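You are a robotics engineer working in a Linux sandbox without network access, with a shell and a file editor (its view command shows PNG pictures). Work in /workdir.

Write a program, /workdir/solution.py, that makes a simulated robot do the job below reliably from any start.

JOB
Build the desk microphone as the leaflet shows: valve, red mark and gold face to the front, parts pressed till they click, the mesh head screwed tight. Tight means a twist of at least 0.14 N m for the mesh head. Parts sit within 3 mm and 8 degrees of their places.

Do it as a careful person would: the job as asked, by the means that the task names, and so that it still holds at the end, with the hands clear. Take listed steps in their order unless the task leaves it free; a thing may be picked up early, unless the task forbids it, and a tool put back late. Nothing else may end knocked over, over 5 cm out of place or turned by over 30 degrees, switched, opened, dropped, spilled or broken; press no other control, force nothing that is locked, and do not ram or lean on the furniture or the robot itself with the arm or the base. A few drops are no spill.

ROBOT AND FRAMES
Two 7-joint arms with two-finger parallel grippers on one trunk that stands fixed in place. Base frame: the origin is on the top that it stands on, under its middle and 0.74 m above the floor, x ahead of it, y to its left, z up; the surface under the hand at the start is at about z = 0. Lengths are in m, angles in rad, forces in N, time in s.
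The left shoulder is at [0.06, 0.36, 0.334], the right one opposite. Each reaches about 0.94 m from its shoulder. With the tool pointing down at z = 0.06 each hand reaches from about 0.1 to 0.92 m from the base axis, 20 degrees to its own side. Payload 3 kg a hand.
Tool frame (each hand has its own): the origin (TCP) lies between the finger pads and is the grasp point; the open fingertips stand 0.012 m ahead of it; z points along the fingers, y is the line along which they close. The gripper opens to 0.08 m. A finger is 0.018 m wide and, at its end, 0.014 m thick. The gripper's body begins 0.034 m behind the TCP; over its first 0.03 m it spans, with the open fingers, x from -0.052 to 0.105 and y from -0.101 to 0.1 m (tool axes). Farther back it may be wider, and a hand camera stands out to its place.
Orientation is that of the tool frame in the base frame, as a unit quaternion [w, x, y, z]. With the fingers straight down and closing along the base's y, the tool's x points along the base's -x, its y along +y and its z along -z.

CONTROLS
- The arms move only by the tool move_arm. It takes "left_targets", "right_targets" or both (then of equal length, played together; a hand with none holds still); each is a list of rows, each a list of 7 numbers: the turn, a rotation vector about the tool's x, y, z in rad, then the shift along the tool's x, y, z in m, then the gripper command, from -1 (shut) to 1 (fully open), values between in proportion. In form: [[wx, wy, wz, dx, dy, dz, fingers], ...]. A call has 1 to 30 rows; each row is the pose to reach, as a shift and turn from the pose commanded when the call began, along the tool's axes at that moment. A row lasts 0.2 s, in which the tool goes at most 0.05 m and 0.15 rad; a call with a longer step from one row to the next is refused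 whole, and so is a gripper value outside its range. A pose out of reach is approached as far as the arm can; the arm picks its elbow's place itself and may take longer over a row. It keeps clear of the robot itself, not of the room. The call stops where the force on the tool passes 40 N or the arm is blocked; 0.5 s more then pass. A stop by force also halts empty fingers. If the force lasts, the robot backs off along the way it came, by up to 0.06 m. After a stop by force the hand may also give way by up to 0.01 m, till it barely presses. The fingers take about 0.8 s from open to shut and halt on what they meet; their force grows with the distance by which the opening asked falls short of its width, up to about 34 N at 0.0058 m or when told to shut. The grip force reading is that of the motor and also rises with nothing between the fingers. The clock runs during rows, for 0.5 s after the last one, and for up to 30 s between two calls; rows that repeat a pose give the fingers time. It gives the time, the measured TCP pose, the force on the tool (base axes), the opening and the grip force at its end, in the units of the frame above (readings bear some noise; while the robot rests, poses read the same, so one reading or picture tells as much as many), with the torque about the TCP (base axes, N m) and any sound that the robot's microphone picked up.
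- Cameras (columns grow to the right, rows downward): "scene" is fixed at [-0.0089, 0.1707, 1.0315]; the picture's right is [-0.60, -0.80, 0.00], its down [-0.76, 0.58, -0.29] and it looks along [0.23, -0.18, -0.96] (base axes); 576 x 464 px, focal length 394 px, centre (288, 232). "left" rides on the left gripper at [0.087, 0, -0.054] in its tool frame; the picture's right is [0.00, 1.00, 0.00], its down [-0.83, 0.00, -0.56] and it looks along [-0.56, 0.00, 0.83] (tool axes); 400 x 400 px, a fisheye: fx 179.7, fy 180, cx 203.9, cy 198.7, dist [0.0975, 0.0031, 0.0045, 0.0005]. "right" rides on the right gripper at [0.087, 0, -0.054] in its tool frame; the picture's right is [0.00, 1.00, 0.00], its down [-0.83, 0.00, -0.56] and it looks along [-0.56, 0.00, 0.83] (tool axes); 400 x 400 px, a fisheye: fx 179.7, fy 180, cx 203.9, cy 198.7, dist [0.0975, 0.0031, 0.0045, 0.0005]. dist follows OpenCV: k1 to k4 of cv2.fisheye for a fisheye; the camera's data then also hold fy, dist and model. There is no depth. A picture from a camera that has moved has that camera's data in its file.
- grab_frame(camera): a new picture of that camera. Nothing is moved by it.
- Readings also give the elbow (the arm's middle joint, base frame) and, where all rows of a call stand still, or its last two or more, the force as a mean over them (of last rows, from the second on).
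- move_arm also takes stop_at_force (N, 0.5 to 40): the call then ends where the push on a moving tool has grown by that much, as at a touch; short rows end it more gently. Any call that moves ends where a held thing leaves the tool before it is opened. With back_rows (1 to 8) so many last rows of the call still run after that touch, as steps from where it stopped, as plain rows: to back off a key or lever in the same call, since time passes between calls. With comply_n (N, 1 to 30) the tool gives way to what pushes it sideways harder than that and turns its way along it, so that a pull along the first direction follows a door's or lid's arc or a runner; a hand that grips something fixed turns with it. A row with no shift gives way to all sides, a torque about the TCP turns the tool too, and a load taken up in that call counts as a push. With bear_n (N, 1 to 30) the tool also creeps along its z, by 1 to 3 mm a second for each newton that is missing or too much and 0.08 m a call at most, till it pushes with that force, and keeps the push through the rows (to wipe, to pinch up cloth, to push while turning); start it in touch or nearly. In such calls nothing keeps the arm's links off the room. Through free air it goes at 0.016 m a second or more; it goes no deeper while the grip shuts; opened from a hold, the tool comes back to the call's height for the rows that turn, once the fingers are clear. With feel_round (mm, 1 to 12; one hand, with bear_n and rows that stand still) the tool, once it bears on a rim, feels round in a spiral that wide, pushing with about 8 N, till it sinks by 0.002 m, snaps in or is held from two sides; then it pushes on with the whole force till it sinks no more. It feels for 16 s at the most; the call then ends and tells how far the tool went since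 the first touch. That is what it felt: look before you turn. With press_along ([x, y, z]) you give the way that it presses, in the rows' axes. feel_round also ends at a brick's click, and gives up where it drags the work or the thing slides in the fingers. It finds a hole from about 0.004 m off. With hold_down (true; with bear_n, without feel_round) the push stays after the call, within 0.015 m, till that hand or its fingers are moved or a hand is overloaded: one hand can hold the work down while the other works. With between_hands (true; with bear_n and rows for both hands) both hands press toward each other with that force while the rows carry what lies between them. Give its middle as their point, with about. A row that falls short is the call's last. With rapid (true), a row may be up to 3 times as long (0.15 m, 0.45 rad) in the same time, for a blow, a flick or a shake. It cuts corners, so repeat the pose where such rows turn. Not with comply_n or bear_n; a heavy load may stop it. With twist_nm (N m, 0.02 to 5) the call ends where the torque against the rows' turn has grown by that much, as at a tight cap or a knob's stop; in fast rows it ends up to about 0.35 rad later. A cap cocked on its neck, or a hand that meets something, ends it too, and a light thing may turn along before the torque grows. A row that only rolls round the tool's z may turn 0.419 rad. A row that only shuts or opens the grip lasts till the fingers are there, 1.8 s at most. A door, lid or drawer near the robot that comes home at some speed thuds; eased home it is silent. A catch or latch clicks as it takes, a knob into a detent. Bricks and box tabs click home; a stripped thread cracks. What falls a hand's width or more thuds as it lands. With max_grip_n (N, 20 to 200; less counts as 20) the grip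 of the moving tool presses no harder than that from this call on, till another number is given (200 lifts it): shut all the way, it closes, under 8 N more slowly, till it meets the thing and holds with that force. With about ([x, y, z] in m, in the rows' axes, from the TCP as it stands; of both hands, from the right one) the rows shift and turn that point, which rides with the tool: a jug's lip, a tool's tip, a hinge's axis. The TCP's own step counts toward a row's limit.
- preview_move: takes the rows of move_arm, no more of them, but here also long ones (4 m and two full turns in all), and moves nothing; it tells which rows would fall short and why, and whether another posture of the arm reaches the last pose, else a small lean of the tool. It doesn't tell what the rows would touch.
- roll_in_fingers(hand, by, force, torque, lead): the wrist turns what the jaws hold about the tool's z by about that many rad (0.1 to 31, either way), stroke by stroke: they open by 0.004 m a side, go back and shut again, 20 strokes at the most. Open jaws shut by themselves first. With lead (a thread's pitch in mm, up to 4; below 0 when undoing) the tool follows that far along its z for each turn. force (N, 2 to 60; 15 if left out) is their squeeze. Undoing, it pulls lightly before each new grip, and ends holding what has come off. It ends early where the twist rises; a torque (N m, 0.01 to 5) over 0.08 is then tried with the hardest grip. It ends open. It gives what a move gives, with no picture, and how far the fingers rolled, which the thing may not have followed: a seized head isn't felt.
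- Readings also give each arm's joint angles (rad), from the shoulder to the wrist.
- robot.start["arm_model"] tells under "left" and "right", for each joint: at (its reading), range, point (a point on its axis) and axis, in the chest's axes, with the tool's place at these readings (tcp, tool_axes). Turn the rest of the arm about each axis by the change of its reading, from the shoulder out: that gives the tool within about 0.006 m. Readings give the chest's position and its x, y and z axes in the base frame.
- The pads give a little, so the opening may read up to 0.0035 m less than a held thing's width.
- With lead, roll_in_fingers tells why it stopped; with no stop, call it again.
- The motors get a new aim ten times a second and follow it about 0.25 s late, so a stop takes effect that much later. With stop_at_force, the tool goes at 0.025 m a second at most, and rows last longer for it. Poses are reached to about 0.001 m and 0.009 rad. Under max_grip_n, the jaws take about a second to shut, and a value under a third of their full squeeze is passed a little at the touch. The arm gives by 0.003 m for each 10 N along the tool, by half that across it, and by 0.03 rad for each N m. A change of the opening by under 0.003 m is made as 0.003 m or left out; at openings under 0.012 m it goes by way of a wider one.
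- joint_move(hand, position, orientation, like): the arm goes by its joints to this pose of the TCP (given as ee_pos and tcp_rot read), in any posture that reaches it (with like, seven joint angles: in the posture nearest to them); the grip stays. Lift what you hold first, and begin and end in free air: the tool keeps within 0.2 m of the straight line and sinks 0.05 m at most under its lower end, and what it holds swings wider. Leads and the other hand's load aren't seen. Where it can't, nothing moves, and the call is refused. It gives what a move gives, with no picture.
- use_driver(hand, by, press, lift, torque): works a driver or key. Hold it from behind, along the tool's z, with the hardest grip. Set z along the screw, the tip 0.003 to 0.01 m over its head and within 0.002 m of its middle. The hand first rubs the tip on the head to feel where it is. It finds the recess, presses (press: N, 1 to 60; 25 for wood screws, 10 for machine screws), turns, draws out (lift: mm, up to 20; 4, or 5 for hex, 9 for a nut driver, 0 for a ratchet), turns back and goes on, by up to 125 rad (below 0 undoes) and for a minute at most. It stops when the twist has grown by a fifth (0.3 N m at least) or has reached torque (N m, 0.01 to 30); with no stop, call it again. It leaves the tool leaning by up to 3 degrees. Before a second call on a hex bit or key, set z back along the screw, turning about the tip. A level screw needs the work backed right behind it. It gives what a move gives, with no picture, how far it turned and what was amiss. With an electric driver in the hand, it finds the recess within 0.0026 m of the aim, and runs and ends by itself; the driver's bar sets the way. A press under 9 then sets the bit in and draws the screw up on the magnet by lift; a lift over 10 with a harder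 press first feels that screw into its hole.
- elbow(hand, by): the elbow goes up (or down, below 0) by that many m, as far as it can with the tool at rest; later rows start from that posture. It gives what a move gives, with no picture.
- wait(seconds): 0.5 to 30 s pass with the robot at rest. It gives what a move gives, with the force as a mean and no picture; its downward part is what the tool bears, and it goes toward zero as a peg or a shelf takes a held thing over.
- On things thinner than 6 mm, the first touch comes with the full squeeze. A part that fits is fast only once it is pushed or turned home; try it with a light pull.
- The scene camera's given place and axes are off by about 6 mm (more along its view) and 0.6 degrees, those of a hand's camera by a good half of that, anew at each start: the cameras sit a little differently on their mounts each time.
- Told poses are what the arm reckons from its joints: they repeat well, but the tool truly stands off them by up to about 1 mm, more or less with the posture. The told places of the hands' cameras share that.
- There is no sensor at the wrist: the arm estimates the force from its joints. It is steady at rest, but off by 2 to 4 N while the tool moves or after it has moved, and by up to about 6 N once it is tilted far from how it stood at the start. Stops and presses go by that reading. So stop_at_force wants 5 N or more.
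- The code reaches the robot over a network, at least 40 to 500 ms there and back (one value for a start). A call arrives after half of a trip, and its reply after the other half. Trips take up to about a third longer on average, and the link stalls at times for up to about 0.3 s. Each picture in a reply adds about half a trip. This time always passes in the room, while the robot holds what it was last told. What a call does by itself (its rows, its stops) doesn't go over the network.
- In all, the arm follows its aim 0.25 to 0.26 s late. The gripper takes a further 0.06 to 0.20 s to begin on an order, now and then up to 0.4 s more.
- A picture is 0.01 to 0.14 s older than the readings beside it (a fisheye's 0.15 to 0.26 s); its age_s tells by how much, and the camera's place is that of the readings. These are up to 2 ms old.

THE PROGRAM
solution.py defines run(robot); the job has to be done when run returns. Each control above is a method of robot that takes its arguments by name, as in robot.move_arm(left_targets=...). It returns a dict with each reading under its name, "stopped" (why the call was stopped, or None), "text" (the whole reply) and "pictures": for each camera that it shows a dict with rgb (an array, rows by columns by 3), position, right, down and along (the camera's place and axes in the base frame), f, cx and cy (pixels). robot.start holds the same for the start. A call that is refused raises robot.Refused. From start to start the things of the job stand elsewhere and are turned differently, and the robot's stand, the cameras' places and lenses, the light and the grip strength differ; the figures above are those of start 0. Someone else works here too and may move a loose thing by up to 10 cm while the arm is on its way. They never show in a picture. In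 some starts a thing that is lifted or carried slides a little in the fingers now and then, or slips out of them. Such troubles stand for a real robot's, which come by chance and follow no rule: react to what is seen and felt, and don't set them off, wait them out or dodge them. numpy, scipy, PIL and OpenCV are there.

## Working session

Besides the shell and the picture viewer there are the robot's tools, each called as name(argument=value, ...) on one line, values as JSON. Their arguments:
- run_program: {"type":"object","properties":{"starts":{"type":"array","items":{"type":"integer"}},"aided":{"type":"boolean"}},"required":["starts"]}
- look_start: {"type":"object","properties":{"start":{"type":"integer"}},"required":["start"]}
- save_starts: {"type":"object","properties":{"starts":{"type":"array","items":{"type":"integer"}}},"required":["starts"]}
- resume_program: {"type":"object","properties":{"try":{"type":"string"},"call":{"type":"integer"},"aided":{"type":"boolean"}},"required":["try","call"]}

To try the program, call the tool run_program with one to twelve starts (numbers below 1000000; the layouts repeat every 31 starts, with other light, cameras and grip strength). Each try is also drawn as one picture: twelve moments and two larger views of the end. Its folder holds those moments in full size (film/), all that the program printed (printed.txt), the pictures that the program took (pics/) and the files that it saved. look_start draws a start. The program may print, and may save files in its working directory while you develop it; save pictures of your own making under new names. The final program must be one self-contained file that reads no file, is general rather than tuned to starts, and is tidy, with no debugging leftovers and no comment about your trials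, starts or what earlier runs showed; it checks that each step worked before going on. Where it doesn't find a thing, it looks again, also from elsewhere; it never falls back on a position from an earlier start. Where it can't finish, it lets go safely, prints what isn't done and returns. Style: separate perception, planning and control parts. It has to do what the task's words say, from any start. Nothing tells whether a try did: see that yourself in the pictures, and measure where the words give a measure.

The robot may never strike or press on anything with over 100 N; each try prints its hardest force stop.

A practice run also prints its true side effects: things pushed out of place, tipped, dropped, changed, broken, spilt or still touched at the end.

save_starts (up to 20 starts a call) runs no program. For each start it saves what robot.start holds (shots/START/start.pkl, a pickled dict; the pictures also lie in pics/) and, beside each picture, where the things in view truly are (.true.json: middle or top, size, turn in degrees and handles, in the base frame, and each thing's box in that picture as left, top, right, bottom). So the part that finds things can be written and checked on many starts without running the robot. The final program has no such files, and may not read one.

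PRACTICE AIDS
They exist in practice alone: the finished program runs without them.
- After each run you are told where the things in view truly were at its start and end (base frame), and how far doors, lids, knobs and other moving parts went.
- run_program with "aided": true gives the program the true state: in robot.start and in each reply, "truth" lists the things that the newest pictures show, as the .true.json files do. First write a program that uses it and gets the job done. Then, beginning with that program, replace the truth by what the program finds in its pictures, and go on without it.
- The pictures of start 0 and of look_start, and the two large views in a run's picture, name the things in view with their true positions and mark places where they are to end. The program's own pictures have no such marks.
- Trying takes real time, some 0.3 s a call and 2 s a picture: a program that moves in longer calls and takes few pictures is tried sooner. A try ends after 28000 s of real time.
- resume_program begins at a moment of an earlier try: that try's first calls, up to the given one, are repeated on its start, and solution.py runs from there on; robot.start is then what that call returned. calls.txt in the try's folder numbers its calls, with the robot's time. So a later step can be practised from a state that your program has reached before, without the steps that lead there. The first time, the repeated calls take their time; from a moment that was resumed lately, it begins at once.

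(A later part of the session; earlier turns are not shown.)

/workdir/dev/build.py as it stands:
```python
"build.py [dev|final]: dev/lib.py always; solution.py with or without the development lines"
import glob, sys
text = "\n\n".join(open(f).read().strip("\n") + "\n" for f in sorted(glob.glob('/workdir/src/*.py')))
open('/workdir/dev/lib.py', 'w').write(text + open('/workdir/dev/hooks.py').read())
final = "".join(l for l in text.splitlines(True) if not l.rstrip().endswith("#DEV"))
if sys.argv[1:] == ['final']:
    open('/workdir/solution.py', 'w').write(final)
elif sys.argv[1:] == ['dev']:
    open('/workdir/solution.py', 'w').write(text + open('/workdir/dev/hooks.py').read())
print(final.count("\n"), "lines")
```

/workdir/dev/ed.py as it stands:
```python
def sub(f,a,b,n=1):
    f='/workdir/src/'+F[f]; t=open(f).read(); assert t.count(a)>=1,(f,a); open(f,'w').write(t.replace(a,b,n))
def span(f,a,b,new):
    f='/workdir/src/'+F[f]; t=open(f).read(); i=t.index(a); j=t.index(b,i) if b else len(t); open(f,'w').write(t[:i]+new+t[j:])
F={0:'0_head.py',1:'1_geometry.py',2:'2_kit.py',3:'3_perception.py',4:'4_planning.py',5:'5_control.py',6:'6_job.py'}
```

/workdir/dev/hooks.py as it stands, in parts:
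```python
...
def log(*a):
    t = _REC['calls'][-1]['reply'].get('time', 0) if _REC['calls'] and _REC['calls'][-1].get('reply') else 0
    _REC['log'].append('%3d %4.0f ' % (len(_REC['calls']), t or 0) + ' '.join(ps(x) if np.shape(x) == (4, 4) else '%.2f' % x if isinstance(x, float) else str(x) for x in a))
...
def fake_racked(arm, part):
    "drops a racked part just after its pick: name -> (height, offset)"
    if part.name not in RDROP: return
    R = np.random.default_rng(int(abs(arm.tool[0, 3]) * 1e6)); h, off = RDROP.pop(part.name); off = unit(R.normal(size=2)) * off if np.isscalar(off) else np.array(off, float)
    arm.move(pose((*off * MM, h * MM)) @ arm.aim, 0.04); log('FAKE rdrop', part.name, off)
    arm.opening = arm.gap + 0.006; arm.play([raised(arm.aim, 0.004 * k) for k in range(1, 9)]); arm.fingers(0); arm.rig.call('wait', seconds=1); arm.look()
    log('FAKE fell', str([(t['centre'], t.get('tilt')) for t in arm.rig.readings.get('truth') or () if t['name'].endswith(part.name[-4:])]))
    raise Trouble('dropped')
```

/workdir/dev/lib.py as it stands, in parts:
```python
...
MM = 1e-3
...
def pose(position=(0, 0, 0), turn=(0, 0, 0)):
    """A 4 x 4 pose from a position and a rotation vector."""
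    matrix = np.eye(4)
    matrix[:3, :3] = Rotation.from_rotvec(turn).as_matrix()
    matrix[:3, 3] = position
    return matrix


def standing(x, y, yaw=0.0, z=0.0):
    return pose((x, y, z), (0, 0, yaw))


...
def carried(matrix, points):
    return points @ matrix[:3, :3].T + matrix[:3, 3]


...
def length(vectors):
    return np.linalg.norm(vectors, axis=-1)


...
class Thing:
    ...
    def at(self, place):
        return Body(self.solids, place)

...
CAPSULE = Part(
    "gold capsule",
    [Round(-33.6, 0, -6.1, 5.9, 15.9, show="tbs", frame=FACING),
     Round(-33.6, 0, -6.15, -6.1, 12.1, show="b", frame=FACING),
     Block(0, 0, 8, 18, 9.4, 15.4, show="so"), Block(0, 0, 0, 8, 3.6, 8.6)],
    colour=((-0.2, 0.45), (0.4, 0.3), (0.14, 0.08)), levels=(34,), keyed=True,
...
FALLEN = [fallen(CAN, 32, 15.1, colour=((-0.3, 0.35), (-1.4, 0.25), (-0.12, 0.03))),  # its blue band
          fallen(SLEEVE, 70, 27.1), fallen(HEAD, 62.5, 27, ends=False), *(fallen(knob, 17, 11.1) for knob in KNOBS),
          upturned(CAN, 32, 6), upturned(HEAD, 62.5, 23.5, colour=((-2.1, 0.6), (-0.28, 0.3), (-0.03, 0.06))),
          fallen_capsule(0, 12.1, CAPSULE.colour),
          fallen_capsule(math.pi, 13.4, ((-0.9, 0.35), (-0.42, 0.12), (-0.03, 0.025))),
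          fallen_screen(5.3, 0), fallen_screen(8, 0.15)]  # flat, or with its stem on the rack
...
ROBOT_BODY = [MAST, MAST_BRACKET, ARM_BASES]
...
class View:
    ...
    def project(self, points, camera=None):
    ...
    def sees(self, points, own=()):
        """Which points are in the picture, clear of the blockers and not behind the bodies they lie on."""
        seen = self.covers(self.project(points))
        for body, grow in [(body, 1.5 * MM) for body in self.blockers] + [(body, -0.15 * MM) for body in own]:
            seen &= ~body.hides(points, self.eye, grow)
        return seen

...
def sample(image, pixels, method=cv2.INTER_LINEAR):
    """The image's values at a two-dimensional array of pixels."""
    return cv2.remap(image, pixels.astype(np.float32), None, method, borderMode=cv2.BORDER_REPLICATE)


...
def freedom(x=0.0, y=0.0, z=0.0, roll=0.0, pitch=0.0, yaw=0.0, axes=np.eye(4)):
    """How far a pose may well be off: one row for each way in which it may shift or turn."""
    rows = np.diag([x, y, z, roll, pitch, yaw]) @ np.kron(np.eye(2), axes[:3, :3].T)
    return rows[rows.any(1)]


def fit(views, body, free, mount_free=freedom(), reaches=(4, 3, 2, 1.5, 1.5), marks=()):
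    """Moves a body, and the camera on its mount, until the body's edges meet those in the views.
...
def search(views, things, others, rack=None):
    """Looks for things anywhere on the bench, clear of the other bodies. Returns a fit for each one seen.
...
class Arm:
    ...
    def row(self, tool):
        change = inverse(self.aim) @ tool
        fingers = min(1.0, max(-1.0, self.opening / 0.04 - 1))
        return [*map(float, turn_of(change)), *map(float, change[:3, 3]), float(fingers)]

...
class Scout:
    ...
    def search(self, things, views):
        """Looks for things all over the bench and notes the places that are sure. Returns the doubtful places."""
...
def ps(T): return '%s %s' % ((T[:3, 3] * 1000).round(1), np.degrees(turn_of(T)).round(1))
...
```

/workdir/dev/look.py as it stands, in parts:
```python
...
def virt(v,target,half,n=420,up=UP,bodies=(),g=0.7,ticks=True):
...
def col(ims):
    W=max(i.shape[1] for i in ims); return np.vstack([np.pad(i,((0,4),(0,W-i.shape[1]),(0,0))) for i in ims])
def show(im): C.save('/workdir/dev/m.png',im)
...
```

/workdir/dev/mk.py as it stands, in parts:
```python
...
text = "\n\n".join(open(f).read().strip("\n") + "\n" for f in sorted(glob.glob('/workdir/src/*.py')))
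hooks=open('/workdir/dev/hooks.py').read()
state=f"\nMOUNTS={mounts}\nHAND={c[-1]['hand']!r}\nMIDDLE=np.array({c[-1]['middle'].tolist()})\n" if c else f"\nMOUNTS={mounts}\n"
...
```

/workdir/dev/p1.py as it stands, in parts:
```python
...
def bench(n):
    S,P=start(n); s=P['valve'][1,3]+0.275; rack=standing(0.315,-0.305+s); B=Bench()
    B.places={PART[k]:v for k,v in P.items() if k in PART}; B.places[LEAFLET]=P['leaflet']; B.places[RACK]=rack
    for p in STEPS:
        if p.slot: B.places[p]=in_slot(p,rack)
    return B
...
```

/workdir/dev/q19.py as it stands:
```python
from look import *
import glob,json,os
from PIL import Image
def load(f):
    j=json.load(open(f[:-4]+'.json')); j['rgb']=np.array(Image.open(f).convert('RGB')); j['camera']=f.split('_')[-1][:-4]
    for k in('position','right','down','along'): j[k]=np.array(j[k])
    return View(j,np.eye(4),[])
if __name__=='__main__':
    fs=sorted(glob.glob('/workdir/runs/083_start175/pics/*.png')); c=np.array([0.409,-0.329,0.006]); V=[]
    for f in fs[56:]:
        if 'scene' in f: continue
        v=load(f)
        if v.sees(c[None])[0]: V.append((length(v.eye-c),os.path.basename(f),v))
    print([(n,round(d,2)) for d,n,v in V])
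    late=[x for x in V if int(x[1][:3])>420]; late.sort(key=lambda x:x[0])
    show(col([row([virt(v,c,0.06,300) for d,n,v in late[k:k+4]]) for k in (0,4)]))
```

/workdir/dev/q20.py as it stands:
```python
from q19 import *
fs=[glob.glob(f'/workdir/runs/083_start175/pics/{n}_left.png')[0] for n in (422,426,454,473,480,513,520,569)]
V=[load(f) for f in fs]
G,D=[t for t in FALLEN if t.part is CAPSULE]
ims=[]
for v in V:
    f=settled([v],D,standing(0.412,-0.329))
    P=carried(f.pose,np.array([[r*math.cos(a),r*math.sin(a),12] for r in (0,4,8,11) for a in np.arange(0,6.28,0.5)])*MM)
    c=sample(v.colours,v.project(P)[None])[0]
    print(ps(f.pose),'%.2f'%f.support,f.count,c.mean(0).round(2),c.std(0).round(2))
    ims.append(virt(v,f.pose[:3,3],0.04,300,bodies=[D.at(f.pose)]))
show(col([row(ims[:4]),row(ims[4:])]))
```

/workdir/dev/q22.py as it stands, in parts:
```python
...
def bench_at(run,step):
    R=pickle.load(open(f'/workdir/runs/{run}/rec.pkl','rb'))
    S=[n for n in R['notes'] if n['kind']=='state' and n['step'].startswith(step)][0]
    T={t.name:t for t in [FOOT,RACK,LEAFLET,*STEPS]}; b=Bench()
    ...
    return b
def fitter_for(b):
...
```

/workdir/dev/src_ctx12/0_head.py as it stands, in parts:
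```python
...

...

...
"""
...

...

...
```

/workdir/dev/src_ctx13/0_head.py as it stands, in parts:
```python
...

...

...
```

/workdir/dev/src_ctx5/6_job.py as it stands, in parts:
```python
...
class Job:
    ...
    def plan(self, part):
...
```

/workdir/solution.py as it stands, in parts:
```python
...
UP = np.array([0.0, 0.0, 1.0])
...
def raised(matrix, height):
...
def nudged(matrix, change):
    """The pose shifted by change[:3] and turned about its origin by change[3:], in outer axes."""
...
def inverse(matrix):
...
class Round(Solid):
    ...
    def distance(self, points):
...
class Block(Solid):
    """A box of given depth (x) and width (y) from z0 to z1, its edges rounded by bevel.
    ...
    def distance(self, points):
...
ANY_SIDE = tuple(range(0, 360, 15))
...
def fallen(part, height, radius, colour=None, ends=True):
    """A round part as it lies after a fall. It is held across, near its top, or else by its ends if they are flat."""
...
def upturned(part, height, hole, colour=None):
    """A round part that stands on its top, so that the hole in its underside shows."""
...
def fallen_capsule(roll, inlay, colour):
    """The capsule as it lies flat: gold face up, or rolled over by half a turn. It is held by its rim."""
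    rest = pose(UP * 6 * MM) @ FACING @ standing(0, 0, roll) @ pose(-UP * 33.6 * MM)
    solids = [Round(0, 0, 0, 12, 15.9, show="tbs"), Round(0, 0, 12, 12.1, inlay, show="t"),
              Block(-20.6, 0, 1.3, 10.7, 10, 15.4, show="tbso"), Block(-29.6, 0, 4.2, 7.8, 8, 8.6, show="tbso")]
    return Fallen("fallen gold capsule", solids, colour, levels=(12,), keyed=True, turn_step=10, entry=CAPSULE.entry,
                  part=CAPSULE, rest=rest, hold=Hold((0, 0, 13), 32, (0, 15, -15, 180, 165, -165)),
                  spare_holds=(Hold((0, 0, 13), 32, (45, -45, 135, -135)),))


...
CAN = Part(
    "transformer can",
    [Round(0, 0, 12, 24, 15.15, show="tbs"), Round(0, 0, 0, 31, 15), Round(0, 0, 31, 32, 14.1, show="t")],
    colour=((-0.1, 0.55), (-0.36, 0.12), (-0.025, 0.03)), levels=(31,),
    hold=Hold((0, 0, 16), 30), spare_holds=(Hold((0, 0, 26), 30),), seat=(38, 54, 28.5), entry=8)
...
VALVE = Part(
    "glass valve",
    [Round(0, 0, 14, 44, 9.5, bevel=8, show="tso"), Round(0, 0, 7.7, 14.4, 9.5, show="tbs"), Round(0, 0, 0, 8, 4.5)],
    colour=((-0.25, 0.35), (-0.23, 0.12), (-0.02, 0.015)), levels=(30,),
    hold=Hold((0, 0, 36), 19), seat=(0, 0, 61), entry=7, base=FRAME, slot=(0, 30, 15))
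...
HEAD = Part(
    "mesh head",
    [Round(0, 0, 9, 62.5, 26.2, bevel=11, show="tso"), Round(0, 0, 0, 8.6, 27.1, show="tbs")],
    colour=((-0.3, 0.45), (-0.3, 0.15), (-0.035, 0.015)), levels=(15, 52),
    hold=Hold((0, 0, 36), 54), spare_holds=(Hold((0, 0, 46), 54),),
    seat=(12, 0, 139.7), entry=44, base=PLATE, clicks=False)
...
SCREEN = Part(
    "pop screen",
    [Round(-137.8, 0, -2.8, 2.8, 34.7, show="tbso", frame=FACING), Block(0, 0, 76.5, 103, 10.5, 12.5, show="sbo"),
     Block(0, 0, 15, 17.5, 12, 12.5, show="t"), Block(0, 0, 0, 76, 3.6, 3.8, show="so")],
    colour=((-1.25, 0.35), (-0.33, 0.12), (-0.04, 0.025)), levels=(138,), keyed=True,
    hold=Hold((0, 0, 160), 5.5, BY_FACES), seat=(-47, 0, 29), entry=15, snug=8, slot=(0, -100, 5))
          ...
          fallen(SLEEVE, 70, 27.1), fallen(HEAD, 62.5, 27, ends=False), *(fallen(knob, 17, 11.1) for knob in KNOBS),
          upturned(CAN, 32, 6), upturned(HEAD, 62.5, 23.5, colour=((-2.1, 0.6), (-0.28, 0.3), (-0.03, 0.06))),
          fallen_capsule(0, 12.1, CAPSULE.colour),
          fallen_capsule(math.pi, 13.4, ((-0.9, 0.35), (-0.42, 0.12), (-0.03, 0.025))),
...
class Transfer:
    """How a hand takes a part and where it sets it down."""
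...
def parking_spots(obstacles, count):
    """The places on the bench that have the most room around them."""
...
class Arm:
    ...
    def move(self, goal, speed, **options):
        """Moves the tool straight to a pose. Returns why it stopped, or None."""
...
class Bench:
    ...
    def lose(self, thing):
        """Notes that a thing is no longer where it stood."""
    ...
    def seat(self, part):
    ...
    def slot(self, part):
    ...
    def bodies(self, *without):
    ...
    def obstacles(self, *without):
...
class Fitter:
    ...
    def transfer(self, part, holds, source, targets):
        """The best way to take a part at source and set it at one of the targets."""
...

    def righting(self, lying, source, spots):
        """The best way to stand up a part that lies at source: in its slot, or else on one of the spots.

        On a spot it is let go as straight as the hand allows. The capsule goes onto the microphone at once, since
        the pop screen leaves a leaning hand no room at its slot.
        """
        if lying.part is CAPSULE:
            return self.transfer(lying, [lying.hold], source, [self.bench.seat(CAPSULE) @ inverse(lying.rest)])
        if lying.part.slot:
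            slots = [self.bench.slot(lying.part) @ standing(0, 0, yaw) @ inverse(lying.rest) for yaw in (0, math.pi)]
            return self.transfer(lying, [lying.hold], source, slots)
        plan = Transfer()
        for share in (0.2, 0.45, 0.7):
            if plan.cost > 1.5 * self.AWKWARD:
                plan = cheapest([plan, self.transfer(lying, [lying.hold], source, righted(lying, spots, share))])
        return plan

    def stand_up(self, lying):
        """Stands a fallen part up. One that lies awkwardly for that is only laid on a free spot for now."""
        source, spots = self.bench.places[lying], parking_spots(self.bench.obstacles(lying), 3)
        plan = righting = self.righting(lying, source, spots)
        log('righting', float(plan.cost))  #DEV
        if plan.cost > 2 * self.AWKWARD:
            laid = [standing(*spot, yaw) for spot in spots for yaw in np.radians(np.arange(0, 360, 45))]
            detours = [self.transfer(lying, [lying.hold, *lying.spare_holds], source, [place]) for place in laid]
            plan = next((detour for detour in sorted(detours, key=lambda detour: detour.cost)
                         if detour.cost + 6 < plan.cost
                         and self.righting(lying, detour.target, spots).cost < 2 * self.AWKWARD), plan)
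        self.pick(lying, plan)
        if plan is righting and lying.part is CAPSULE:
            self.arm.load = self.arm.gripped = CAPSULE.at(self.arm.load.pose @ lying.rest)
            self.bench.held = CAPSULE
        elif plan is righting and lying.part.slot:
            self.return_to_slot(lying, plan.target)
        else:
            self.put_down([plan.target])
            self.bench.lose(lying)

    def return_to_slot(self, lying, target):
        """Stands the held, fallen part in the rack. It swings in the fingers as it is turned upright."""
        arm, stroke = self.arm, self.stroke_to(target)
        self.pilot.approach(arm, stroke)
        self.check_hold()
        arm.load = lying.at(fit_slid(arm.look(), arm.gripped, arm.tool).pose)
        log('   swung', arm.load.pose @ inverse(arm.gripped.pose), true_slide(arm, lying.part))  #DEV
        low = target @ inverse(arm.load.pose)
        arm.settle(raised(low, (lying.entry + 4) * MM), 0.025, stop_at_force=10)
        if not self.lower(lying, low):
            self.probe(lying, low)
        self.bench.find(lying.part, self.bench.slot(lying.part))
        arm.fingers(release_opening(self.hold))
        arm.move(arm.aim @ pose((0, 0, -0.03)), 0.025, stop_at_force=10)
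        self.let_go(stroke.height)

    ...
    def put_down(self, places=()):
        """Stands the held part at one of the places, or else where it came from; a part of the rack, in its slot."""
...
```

View /workdir/runs/084_start152/film.png

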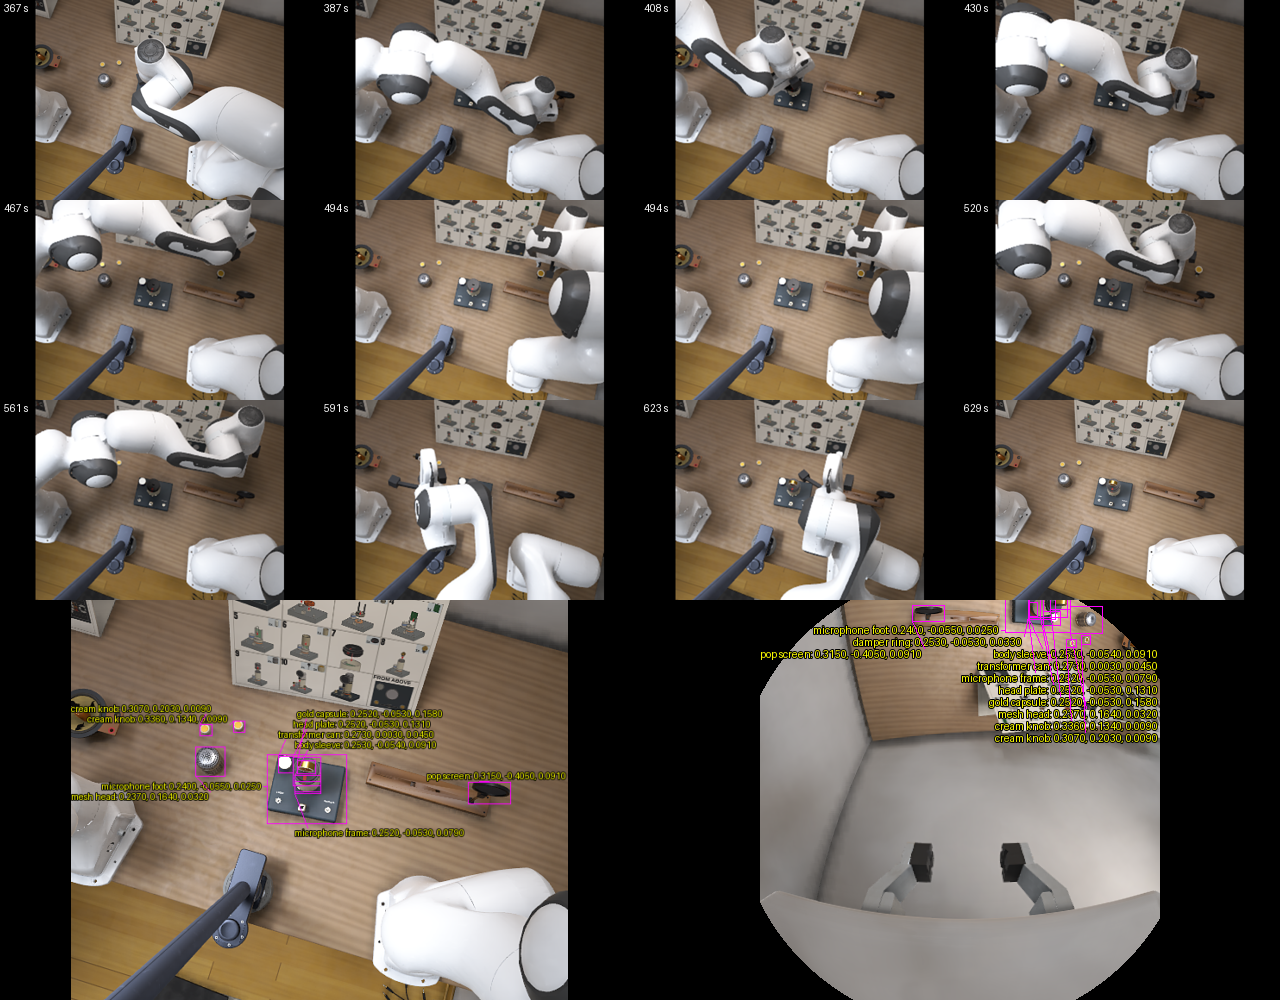

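```bash
cd /workdir/dev && cat > q23.py <<'EOF'
from q19 import *
G,D=[t for t in FALLEN if t.part is CAPSULE]
fs=sorted(glob.glob('/workdir/runs/084_start152/pics/*.png')); ims=[]
print([os.path.basename(f) for f in fs])
for f in fs:
    if 'scene' in f: continue
    v=load(f)
    for c in (standing(0.4175,-0.3155),standing(0.458,-0.389,-0.06)):
        if not v.sees(c[None,:3,3])[0] or length(v.eye-c[:3,3])>0.35: continue
        g=fit([v],G.at(c),freedom(4*MM,4*MM,yaw=0.05),reaches=(8,6,4,3,2,1.5))
        if g.support<0.4: continue
        d=fit([v],D.at(g.pose),freedom(4*MM,4*MM,yaw=0.05))
        out=[]
        for rs in ((0,4,8,10),(14,)):
            P=carried(g.pose,np.array([[r*math.cos(a),r*math.sin(a),12] for r in rs for a in np.arange(0,6.28,0.5)])*MM)
            out.append(sample(v.colours,v.project(P)[None])[0].mean(0).round(2))
        print(os.path.basename(f),'%.2f %.2f'%(g.support,d.support),*out)
        ims.append(virt(v,g.pose[:3,3],0.04,300,bodies=[G.at(g.pose)]))
show(col([row(ims[k:k+4]) for k in range(0,len(ims),4)]))
EOF
python q23.py
```

```text
['381_left.png', '386_left.png', '390_left.png', '394_left.png', '400_left.png', '404_left.png', '408_left.png', '415_right.png', '419_right.png', '427_left.png', '430_left.png', '437_right.png', '441_right.png', '444_right.png', '448_right.png', '459_right.png', '462_right.png', '490_right.png']
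400_left.png 0.70 0.61 [0.17 0.75 0.34] [ 0.61 -0.22  0.03]
404_left.png 0.78 0.65 [0.16 0.69 0.31] [ 0.59 -0.21  0.02]
408_left.png 0.78 0.68 [-0.01  0.7   0.31] [ 0.43 -0.22  0.02]
415_right.png 0.81 0.62 [-0.11  0.76  0.31] [ 0.36 -0.28 -0.  ]
427_left.png 0.82 0.63 [0.35 0.56 0.26] [ 0.81 -0.2   0.02]
430_left.png 0.80 0.61 [0.24 0.61 0.3 ] [ 0.58 -0.25  0.02]
437_right.png 0.81 0.60 [-0.32  0.79  0.33] [ 0.2  -0.29  0.  ]
441_right.png 0.44 0.46 [-0.62  0.83  0.33] [ 0.05 -0.36 -0.01]
444_right.png 0.45 0.50 [-0.63  0.8   0.32] [-0.16 -0.36 -0.01]
```

View /workdir/dev/m.png

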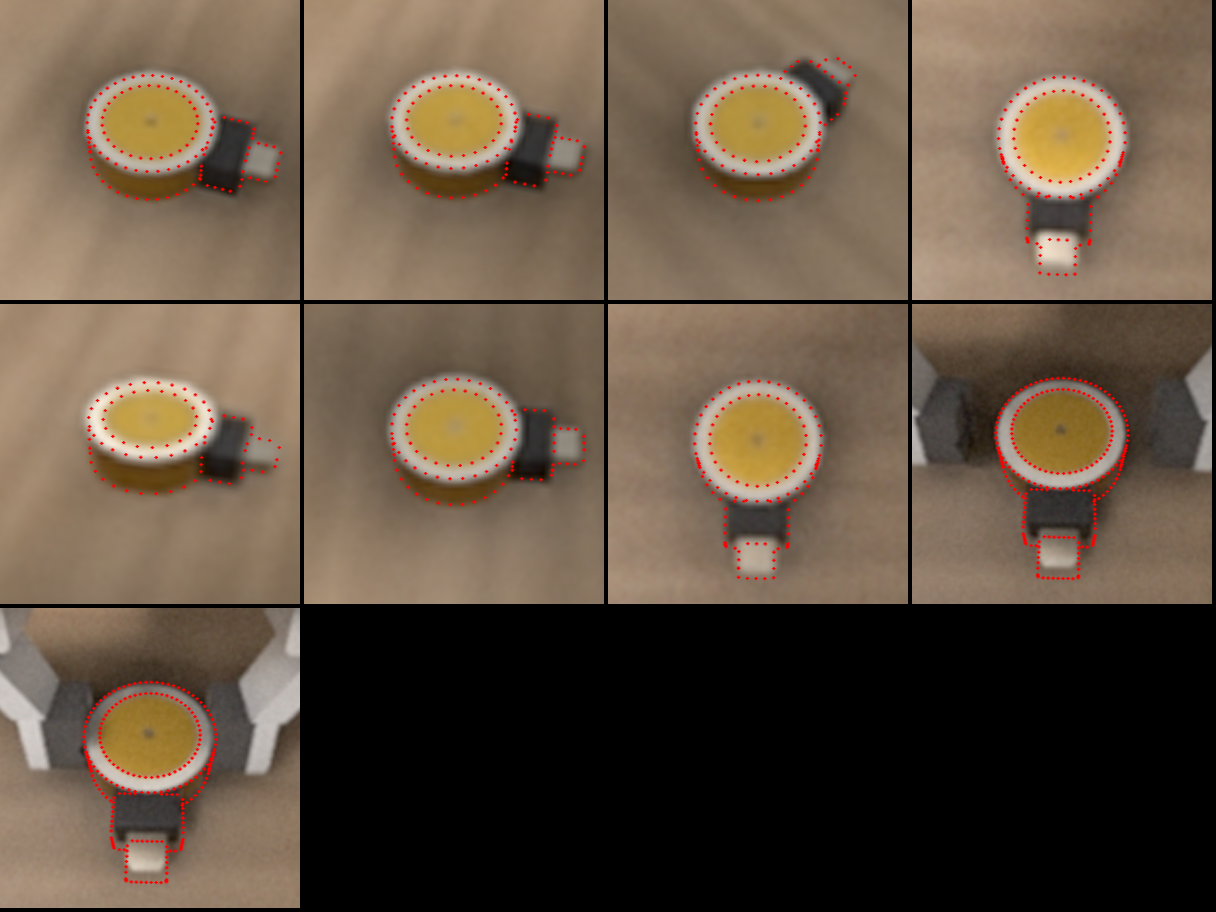

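```bash
cd /workdir/dev && cat > e.py <<'EOF'
from ed import *
sub(2,'''Block(-20.6, 0, 1.3, 10.7, 10, 15.4, show="tbso"), Block(-29.6, 0, 4.2, 7.8, 8, 8.6, show="tbso")]''','''Block(-20, 0, 1.3, 10.7, 9.6, 15.4, show="tbso"), Block(-28.5, 0, 4.2, 7.8, 7.6, 8.6, show="tbso")]''')
sub(2,"fallen_capsule(0, 12.1, CAPSULE.colour),","fallen_capsule(0, 12.1, ((0.1, 0.4), (0.7, 0.2), (0.31, 0.08))),")
EOF
python e.py && python build.py && python q23.py | tail -9 && python q20.py && cd .. && python dev/resume.py 'fit the gold capsule' 1 076_start152 076_start147 && echo "RDROP={'gold capsule': (60, (-60, 50))}" >> solution.py
```

```text
2473 lines
404_left.png 0.86 0.69 [0.16 0.69 0.31] [ 0.59 -0.21  0.02]
408_left.png 0.84 0.71 [-0.01  0.7   0.31] [ 0.43 -0.22  0.02]
415_right.png 0.82 0.59 [-0.11  0.75  0.31] [ 0.36 -0.28 -0.  ]
427_left.png 0.84 0.67 [0.35 0.56 0.26] [ 0.8  -0.2   0.02]
430_left.png 0.84 0.72 [0.24 0.61 0.3 ] [ 0.58 -0.25  0.02]
437_right.png 0.88 0.63 [-0.32  0.79  0.33] [ 0.2  -0.29  0.  ]
441_right.png 0.47 0.45 [-0.62  0.83  0.33] [ 0.05 -0.36 -0.01]
444_right.png 0.44 0.45 [-0.63  0.8   0.32] [-0.16 -0.36 -0.01]
448_right.png 0.40 0.34 [-1.38 -0.38 -0.03] [-0.92 -0.24 -0.01]
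[ 401.94 -332.24    0.  ] [  -0.     -0.   -156.17] 0.85 61 [-0.85 -0.46 -0.04] [0.02 0.07 0.02]
[ 401.77 -333.25    0.  ] [  -0.     -0.   -172.21] 0.58 69 [-1.02 -0.43 -0.03] [0.02 0.05 0.01]
[ 401.83 -331.95    0.  ] [  -0.     -0.   -157.98] 0.84 63 [-0.85 -0.45 -0.04] [0.03 0.07 0.01]
[ 401.44 -332.16    0.  ] [  -0.     -0.   -155.57] 0.73 54 [-0.77 -0.43 -0.04] [0.01 0.09 0.01]
[ 403.06 -333.62    0.  ] [  -0.     -0.   -152.64] 0.76 45 [-0.74 -0.4  -0.03] [0.04 0.12 0.02]
[ 399.62 -332.86    0.  ] [  -0.     -0.   -154.44] 0.93 71 [-0.64 -0.42 -0.03] [0.06 0.02 0.  ]
[ 401.21 -333.22    0.  ] [  -0.     -0.   -134.27] 0.61 76 [-0.97 -0.46 -0.04] [0.02 0.02 0.01]
[ 402.37 -332.23    0.  ] [  -0.     -0.   -154.77] 0.78 57 [-0.92 -0.42 -0.03] [0.02 0.09 0.02]
076_start152 call 334 time 421.3 ['334 421.3 s wait']
076_start147 call 369 time 449.4 ['369 449.4 s wait']
```

resume_program(try="076_start152", call=334, aided=true)

```text
start 152: the program ran to its end; ended at 637 s after 138 calls; force stops 0; side effects: none; picture: runs/085_start152/film.png
truly, at the start (base frame, m): microphone foot middle [0.24, -0.055, 0.025], turned -85.0 degrees; damper ring middle [0.115, 0.057, 0.005], turned -121.0 degrees; green amplifier board middle [0.32, -0.21, 0.036], turned -90.0 degrees; body sleeve middle [0.098, 0.149, 0.035], turned -73.0 degrees; transformer can middle [0.377, 0.035, 0.016], turned -111.0 degrees; microphone frame middle [0.242, -0.192, 0.041], turned -104.0 degrees; glass valve middle [0.315, -0.275, 0.038], turned -90.0 degrees; head plate middle [0.193, -0.316, 0.011], turned -121.0 degrees; gold capsule middle [0.315, -0.33, 0.037], turned -90.0 degrees; mesh head middle [0.237, 0.164, 0.032], turned -93.0 degrees;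 cream knob middle [0.336, 0.134, 0.009], turned -80.0 degrees; cream knob middle [0.307, 0.203, 0.009], turned -71.0 degrees; pop screen middle [0.315, -0.405, 0.091], turned -90.0 degrees; microphone leaflet middle [0.545, -0.019, 0.133], turned -84.0 degrees
truly, at the end (base frame, m): microphone foot middle [0.24, -0.055, 0.025], turned -85.0 degrees; damper ring middle [0.253, -0.053, 0.033], turned -55.0 degrees; body sleeve middle [0.253, -0.054, 0.091], turned -128.0 degrees; transformer can middle [0.273, 0.003, 0.045], turned -135.0 degrees; microphone frame middle [0.252, -0.053, 0.079], turned -85.0 degrees; head plate middle [0.252, -0.053, 0.131], turned -85.0 degrees; gold capsule middle [0.252, -0.053, 0.158], turned -84.0 degrees; mesh head middle [0.237, 0.164, 0.032], turned -93.0 degrees; cream knob middle [0.336, 0.134, 0.009], turned -80.0 degrees; cream knob middle [0.307, 0.203, 0.009], turned -71.0 degrees; pop screen middle [0.315, -0.405, 0.091], turned -90.0 degrees
Trying again: dropped.
The microphone is built.
```

```bash
cd /workdir && dev/L 085_start152 220; cd dev && cat > q24.py <<'EOF'
from q19 import *
fs=[glob.glob(f'/workdir/runs/083_start175/pics/{n}_left.png')[0] for n in (422,426,454,473,480,513,520,569)]
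V=[load(f) for f in fs]
G,D=[t for t in FALLEN if t.part is CAPSULE]
for W in [[v] for v in V]+[V[:2],V[1:3],V[5:7]]:
    t=time.time(); r=search(W,[G,D],ROBOT_BODY)
    print([('G' if k is G else 'D',ps(f.pose),round(f.support,2),round(f.colour,2)) for k,f in r.items()],round(time.time()-t,1))
EOF
python q24.py
```

```text
 0 0 ----- fit the gold capsule
 0 0 plan gold capsule left cost 2.92 pitch 20 [1. 0.8 0.2 1.7 -0. 0.4 -0.4] slack 2
 4 0 face [315.5 -329.1 12.] [0. 0. -0.3] 0.52 41 [438.59 -295.714 198.101]
 8 0 racked [315.1 -329.1 12.] [-0. -0. -0.3] 0.60 51
 12 0 racked [314.6 -329.3 12.] [-0. -0.1 -0.3] 0.75 60
 12 0 at grip [0.2 0.1 0.3] [-0.1 0.1 -0.]
 13 438 gripped gap 11.5 26.10 [1.0, 1.3, 1.9]
 16 442 FAKE rdrop gold capsule [-60. 50.]
 21 0 FAKE fell [([0.228, -0.283, 0.006], 90)]
 21 0 TROUBLE dropped
 25 0 search fallen gold capsule [218.3 -281.8 0.] [0. 0. 177.8] 0.75 0.48 1
 28 0 search fallen gold capsule [218.4 -281.7 0.] [0. 0. 178.7] 0.76 0.52 2
 28 0 righting inf
 28 0 plan fallen gold capsule left cost 1.66 pitch 0 [1.2 0.6 0.1 1.8 -0.1 0.7 -1.5] slack 5
 32 0 check fallen gold capsule [219.1 -282. 0.] [0. 0. 178.8] 0.70 85
 36 0 check fallen gold capsule [218.6 -282. 0.] [0. 0. 178.1] 0.55 147
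 36 0 at grip [0.3 0.1 -0.1] [-0.1 -0.1 -0.4]
 37 507 gripped gap 30.7 26.00 [-0.1, -1.4, 3.0]
 43 0 TRUE SLIDE None
 43 0 held [0.2 -0.4 0.2] [0. 0. -0.] 0.49 slid [-0. -0.1 -0.4] [-0.3 1. 0.] 0.52
 46 0 TRUE SLIDE None
 46 0 held [0.6 -0.2 0.5] [-0. 0.1 -0.] 0.52 slid [1.2 0.4 0.1] [0.8 -2.8 -0.] 0.53
 48 523 ~ move_arm STOP 16 (left hand): 
 48 523 down -0.3
 56 0 search fallen gold capsule [199.3 -218.9 0.] [-0. -0. -135.5] 0.71 0.49 1
 59 0 search fallen gold capsule [199.4 -219. 0.] [-0. -0. -134.9] 0.78 0.51 2
 59 0 righting 4.95
 59 0 plan fallen gold capsule left cost 4.95 pitch -20 [1.1 0.6 0.3 1.8 -0.4 1.1 -0.4] slack 2
 63 0 check fallen gold capsule [199.8 -218.3 0.] [-0. -0. -134.4] 0.57 76
 67 0 check fallen gold capsule [199.5 -218.6 0.] [-0. -0. -135.1] 0.57 139
 67 0 at grip [0.2 -0.2 0.] [0.3 0.3 -0.7]
 68 564 gripped gap 30.9 26.10 [0.7, -1.6, 2.5]
 74 0 TRUE SLIDE None
 74 0 held [-0.1 -0.5 0.3] [0. -0. -0.] 0.53 slid [-0.1 -0.1 -0.8] [-0.2 0.8 -0.] 0.51
 79 0 TRUE SLIDE [3.5 1.9 -2.7] tilt 1
 79 0 held [-0.3 -0.2 1.] [0. 0.1 -0.] 0.48 slid [-0. -0. 0.] [0. -0. 0.] 0.48
 79 0 check foot [238.4 -53.6 0.] [0. 0. 5.7] 0.82 23
 79 0 base head plate [0.3 -0.2 0.] [0. 0. 0.] 0.32 73
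 83 0 TRUE SLIDE [3.7 2. -2.7] tilt 1
 83 0 held [0.1 -0.2 0.7] [0. 0. -0.] 0.38 slid [0. 0. 0.] [-0. -0. -0.] 0.38
 83 0 check foot [238.2 -53.6 0.] [0. 0. 5.6] 0.88 36
 83 0 base head plate [-0.5 -0.3 0.] [0. 0. 0.] 0.66 72
 84 582 before [-0.4 -0. -0.2] [-0.2 -0.1 -0.]
 86 585 ~ move_arm STOP 3 (left hand): 
 86 585 touch 7.3 [1.3, 3.1, 3.4] [-0.166 0.011]
 88 586 borne 7.3 [2.3, 4.4, 9.6] [-0.166 0.111]
 92 591 gauge -0.6 [-0.3, 3.4, 6.2]
 97 596 ~ move_arm STOP 4 (left hand): 
 97 596 touch 7.6 [0.9, 2.9, 2.0] [-0.266 0.111]
 99 598 borne 7.5 [0.2, 4.0, 8.5] [-0.166 0.011]
105 603 ~ move_arm STOP 4 (left hand): 
105 603 touch 6.3 [1.1, 3.6, 2.7] [1.434 -0.389]
107 605 borne 5.2 [2.4, 3.1, 3.0] [1.334 0.611]
112 610 ~ move_arm STOP 3 (left hand): 
112 610 touch 7.6 [1.4, 3.8, 3.8] [-0.766 -0.189]
114 611 borne 7.6 [1.4, 2.4, 9.8] [-0.666 0.011]
120 618 ~ move_arm STOP 8 (left hand): 
120 618 touch 0.8 [1.8, 3.2, 2.7] [1.934 0.011]
131 627 ~ move_arm heard: snap
131 627 press 0.7:2,2,5 0.6:2,4,8 0.6:2,4,8 0.4:2,2,11 0.4:2,2,11 0.4:2,2,11 0.3:2,2,14 0.2:1,3,17 0.2:2,3,17 0.2:2,3,17 -0.8:1,2,18
136 0 after [0.4 0.2 0.6] [0. 0. 0.3] 0.79 76
138 637 real 252 s, cpu 68 s
[('D', '[ 401.97 -332.24    0.  ] [  -0.     -0.   -155.97]', 0.85, np.float64(0.6))] 3.4
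[('D', '[ 401.18 -333.21    0.  ] [  -0.     -0.   -156.01]', 0.8, np.float64(0.54))] 2.8
[('D', '[ 401.88 -331.98    0.  ] [  -0.     -0.   -156.67]', 0.88, np.float64(0.6))] 3.1
[('D', '[ 401.41 -332.19    0.  ] [  -0.     -0.   -155.08]', 0.71, np.float64(0.59))] 3.0
[('D', '[ 403.07 -333.62    0.  ] [  -0.     -0.   -152.76]', 0.74, np.float64(0.49))] 3.0
[('D', '[ 399.63 -332.86    0.  ] [  -0.     -0.   -154.41]', 0.93, np.float64(0.59))] 2.5
[('D', '[ 401.22 -333.19    0.  ] [  -0.     -0.   -156.71]', 0.69, np.float64(0.58))] 3.0
[('D', '[ 402.37 -332.21    0.  ] [  -0.     -0.   -154.73]', 0.79, np.float64(0.54))] 2.9
[('D', '[ 401.74 -333.08    0.  ] [  -0.     -0.   -154.58]', 0.82, np.float64(0.57))] 3.9
[('D', '[ 401.72 -333.03    0.  ] [  -0.     -0.   -154.75]', 0.8, np.float64(0.57))] 4.2
[('D', '[ 400.46 -332.73    0.  ] [  -0.     -0.   -155.13]', 0.71, np.float64(0.59))] 3.1
```

```bash
cd /workdir && python - <<'EOF'
t=open('/workdir/dev/hooks.py').read()
t=t.replace("    arm.move(pose((*off * MM, h * MM)) @ arm.aim, 0.04); log(","    arm.move(raised(arm.aim, min(h, 45) * MM), 0.04); arm.move(nudged(arm.aim, np.array([*off * MM, max(h - 45, 0) * MM, *globals().get('RTILT', (0, 0, 0))])), 0.04); log(")
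open('/workdir/dev/hooks.py','w').write(t)
EOF
python dev/resume.py 'fit the gold capsule' 1 076_start152 076_start147 && echo "RDROP={'gold capsule': (50, (75, 30))}; RTILT=(0,-0.45,0)" >> solution.py
```

```text
076_start152 call 334 time 421.3 ['334 421.3 s wait']
076_start147 call 369 time 449.4 ['369 449.4 s wait']
```

resume_program(try="076_start147", call=369, aided=true)

```text
start 147: the program ran to its end; ended at 561 s after 69 calls; force stops 0; side effects: none; picture: runs/086_start147/film.png
truly, at the start (base frame, m): microphone foot middle [0.237, -0.061, 0.025], turned -95.0 degrees; damper ring middle [0.218, 0.067, 0.005], turned -105.0 degrees; green amplifier board middle [0.32, -0.21, 0.036], turned -90.0 degrees; body sleeve middle [0.215, 0.268, 0.035], turned -70.0 degrees; transformer can middle [0.311, 0.098, 0.016], turned -67.0 degrees; microphone frame middle [0.132, -0.207, 0.041], turned -77.0 degrees; glass valve middle [0.315, -0.275, 0.038], turned -90.0 degrees; head plate middle [0.24, -0.279, 0.011], turned -113.0 degrees; gold capsule middle [0.315, -0.33, 0.037], turned -90.0 degrees; mesh head middle [0.189, 0.181, 0.032], turned -112.0 degrees; cream knob middle [0.288, 0.149, 0.009], turned -86.0 degrees; cream knob middle [0.309, 0.239, 0.009], turned -64.0 degrees; pop screen middle [0.315, -0.405, 0.091], turned -90.0 degrees; microphone leaflet middle [0.527, 0.12, 0.133], turned -105.0 degrees
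truly, at the end (base frame, m): microphone foot middle [0.237, -0.061, 0.025], turned -95.0 degrees; damper ring middle [0.249, -0.062, 0.033], turned -125.0 degrees; body sleeve middle [0.25, -0.063, 0.091], turned -90.0 degrees; transformer can middle [0.28, -0.011, 0.045], turned -72.0 degrees; microphone frame middle [0.249, -0.062, 0.079], turned -95.0 degrees; head plate middle [0.249, -0.062, 0.131], turned -96.0 degrees; gold capsule middle [0.249, -0.062, 0.158], turned -95.0 degrees; mesh head middle [0.189, 0.181, 0.032], turned -112.0 degrees; cream knob middle [0.288, 0.149, 0.009], turned -86.0 degrees; cream knob middle [0.309, 0.239, 0.009], turned -64.0 degrees; pop screen middle [0.315, -0.405, 0.091], turned -90.0 degrees
Trying again: dropped.
The microphone is built.
```

```bash
cd /workdir && dev/L 086_start147 220
```

```text
 0 0 ----- fit the gold capsule
 0 0 plan gold capsule left cost 2.96 pitch 20 [1. 0.8 0.2 1.7 -0. 0.4 -0.4] slack 2
 4 0 face [314.9 -330.8 12.] [0. 0. -0.3] 0.75 57 [186.545 -296.732 201.325]
 8 0 racked [315.7 -330.7 12.] [0. 0. -0.3] 0.55 51
 12 0 racked [315.4 -330.7 12.] [-0. -0.1 -0.3] 0.60 58
 12 0 at grip [-0.2 0.3 0.4] [-0.1 -0. -0.3]
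 13 465 gripped gap 11.5 35.20 [-3.8, -2.8, 2.3]
 17 471 FAKE rdrop gold capsule [75. 30.]
 22 0 FAKE fell [([0.434, -0.304, 0.006], 90)]
 22 0 TROUBLE dropped
 26 0 search fallen gold capsule [443.8 -306.3 0.] [0. 0. -7.2] 0.69 0.27 1
 29 0 search fallen gold capsule [443.6 -306.4 0.] [0. 0. -7.] 0.71 0.33 2
 29 0 righting 4.83
 29 0 plan fallen gold capsule right cost 4.83 pitch -40 [0.4 0.4 -0.2 2.2 0.1 1.3 -0.1] slack 5
 35 0 check fallen gold capsule [443.1 -304.6 0.] [0. 0. -7.] 0.90 77
 39 0 check fallen gold capsule [442.9 -305.3 0.] [0. 0. -7.8] 0.72 138
 39 0 at grip [-0.6 0.5 -0.3] [0.4 -0.2 -0.5]
 41 529 gripped gap 30.5 35.40 [-0.5, -0.9, 0.6]
 47 0 TRUE SLIDE None
 47 0 held [0.9 -0.2 -0.6] [0. -0.2 -0.] 0.76 slid [0.3 0.1 -0.1] [0.5 -1.9 -0.] 0.81
 50 0 TRUE SLIDE [-1.7 2. 0.9] tilt 1
 50 0 held [0.5 0.2 0.2] [0. -0.1 -0.] 0.85 slid [0. 0. 0.] [0. -0. 0.] 0.85
 50 0 check foot [236.3 -61.9 0.] [0. 0. -4.6] 0.90 43
 50 0 base head plate [0.3 0.5 0.] [0. 0. 0.] 0.58 110
 53 0 TRUE SLIDE [-2.1 1.9 0.5] tilt 1
 53 0 held [0.2 0.2 -0.2] [0. -0.1 -0.] 0.81 slid [0. 0. 0.] [-0. -0. 0.] 0.81
 53 0 check foot [235.9 -62. 0.] [0. 0. -4.3] 0.90 45
 53 0 base head plate [0.6 0.3 0.] [0. 0. 0.] 0.64 106
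 55 545 before [-0.3 -0.6 0.2] [-0.1 0.1 0.2]
 57 548 ~ move_arm STOP 8 (right hand): 
 57 548 touch 0.9 [2.6, -1.9, 5.0] [-0.111 0.54]
 62 552 ~ move_arm heard: snap
 62 552 press 0.7:-1,-2,11 0.6:-0,-2,11 0.4:-1,-2,17 0.4:-0,-0,17 -0.3:-2,0,18
 67 0 after [-0.5 0.2 -0.1] [0. 0. -0.] 0.82 98
 69 561 real 152 s, cpu 34 s
```

```bash
cd /workdir/dev && cat > q25.py <<'EOF'
from q19 import *
ims=[]
for run,c in (('085_start152',(0.1995,-0.2186,0.006)),('086_start147',(0.443,-0.305,0.006))):
    V=[load(f) for f in sorted(glob.glob(f'/workdir/runs/{run}/pics/*.png')) if 'scene' not in f]
    ims.append(row([virt(v,c,0.045,300) for v in [v for v in V if length(v.eye-c)<0.25][-6:-2]]))
show(col(ims))
EOF
python q25.py
```

```text
(no output)
```

View /workdir/dev/m.png

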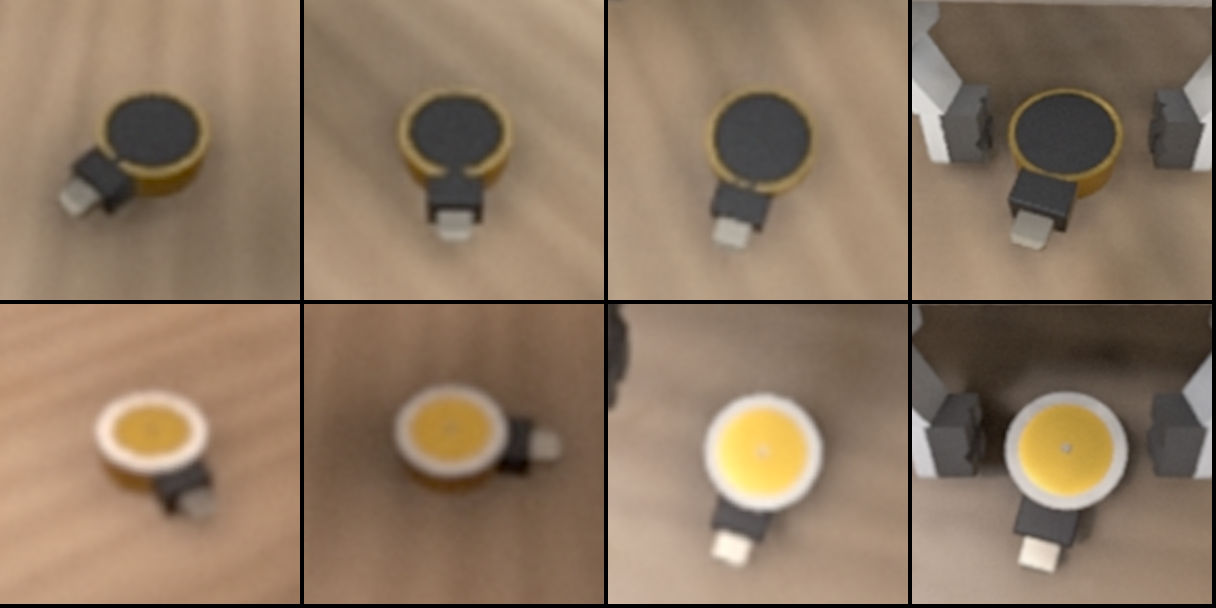

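```bash
cd /workdir/dev && cat > e.py <<'EOF'
from ed import *
sub(2,'''          upturned(CAN, 32, 6), upturned(HEAD''','''          fallen(VALVE, 44, 9.5, ends=False),
          upturned(CAN, 32, 6), upturned(HEAD''')
sub(6,'''            slots = [self.bench.slot(lying.part) @ standing(0, 0, yaw) @ inverse(lying.rest) for yaw in (0, math.pi)]
''','''            yaws = np.radians(np.arange(0, 360, 180 if lying.part.keyed else 30))
            slots = [self.bench.slot(lying.part) @ standing(0, 0, yaw) @ inverse(lying.rest) for yaw in yaws]
''')
EOF
python e.py && python build.py && cat > q26.py <<'EOF'
from q22 import *
def one(a):
    run,k=a; R=np.random.default_rng(k); b=bench_at(run,'fit the glass valve'); del b.places[VALVE]
    lying=[t for t in FALLEN if t.part is VALVE][0]
    while True:
        src=standing(R.uniform(0.2,0.45),R.uniform(-0.38,0.1),R.uniform(-3.14,3.14))
        if min(o.distance(src[:3,3]+UP*0.006) for o in b.bodies())>0.035: break
    b.places[lying]=src; f=fitter_for(b); t=time.time(); spots=parking_spots(b.obstacles(lying),3); s=run
    for src in (src,standing(*spots[0],0),standing(*spots[0],2.1),standing(*spots[0],4.2)):
      for p in (f.righting(lying,src,[]),f.transfer(lying,[lying.hold],src,[b.seat(VALVE)@standing(0,0,y)@inverse(lying.rest) for y in np.radians(np.arange(0,360,30))])):
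        s+=' | %.1f'%p.cost
        if p.hand: s+=' p%.0f'%(-math.degrees(math.asin(p.take.low[2,0])))+' l%.0f'%math.degrees(math.acos(-(p.target@inverse(src)@p.take.low)[2,2]))
      s+='  |'
    return s+' %.0fs'%(time.time()-t)
if __name__=='__main__':
    runs=['076_start%d'%n for n in (147,149,151,152,155,157)]
    with mp.Pool(2) as P:
        for s in P.map(one,[(r,4*i+k) for i,r in enumerate(runs) for k in range(1)]): print(s)
EOF
OMP_NUM_THREADS=1 python q26.py; cd .. && python dev/resume.py 'fit the glass valve' 1 076_start152 076_start147 && echo "RDROP={'glass valve': (80, (75, 30))}" >> solution.py
```

```text
2475 lines
076_start147 | inf | inf  | | inf | inf  | | 4.5 p20 l70 | 14.2 p-40 l50  | | inf | inf  | 4s
076_start149 | inf | 5.8 p-20 l70  | | 5.1 p20 l70 | 3.0 p20 l70  | | 15.5 p30 l60 | 4.3 p-30 l60  | | 4.6 p20 l70 | 4.0 p20 l70  | 5s
076_start151 | inf | 5.1 p-30 l60  | | 4.0 p20 l70 | 4.0 p-30 l60  | | 5.7 p25 l65 | 5.6 p-30 l60  | | 10.2 p30 l60 | 4.3 p-30 l60  | 4s
076_start152 | inf | inf  | | inf | 4.9 p-20 l70  | | inf | 5.2 p20 l70  | | inf | 33.1 p10 l80  | 3s
076_start155 | inf | 11.6 p-20 l70  | | 4.4 p20 l70 | 3.7 p-30 l60  | | 5.0 p20 l70 | 3.8 p-30 l60  | | 7.4 p-50 l40 | 4.3 p-30 l60  | 5s
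076_start157 | 7.0 p-50 l40 | 5.3 p-40 l50  | | inf | inf  | | inf | inf  | | inf | inf  | 5s
076_start152 call 211 time 267.9 ['211 267.9 s wait']
076_start147 call 247 time 304.1 ['247 304.1 s wait']
```

```bash
cd /workdir/dev && cat > e.py <<'EOF'
from ed import *
span(6,'''    def righting(self''','''        plan = Transfer()
        for share''','''    def righting(self, lying, source, spots):
        """The best way to stand up a part that lies at source.

        The pop screen goes back into its slot, and the rack's other parts straight onto the microphone.
        Any other part is let go on one of the spots, as straight as the hand allows.
        """
        if (part := lying.part).slot:
            place = self.bench.slot(part) if part is SCREEN else self.bench.seat(part)
            yaws = np.radians((0, 180) if part is SCREEN else [0] if part.keyed else ANY_SIDE[::2])
            targets = [place @ standing(0, 0, yaw) @ inverse(lying.rest) for yaw in yaws]
            return self.transfer(lying, [lying.hold], source, targets)
''')
span(6,'''        if plan is righting and lying.part is CAPSULE:''','''    def return_to_slot''','''        if plan is not righting or not lying.part.slot:
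            self.put_down([plan.target])
            self.bench.lose(lying)
        elif lying.part is SCREEN:
            self.return_to_slot(lying, plan.target)
        else:
            self.arm.load = self.arm.gripped = lying.part.at(self.arm.load.pose @ lying.rest)
            self.bench.held = lying.part

''')
EOF
python e.py; cd .. && python dev/resume.py 'fit the glass valve' 1 076_start152 076_start147 && echo "RDROP={'glass valve': (80, (75, 30))}" >> solution.py
```

```text
076_start152 call 211 time 267.9 ['211 267.9 s wait']
076_start147 call 247 time 304.1 ['247 304.1 s wait']
```

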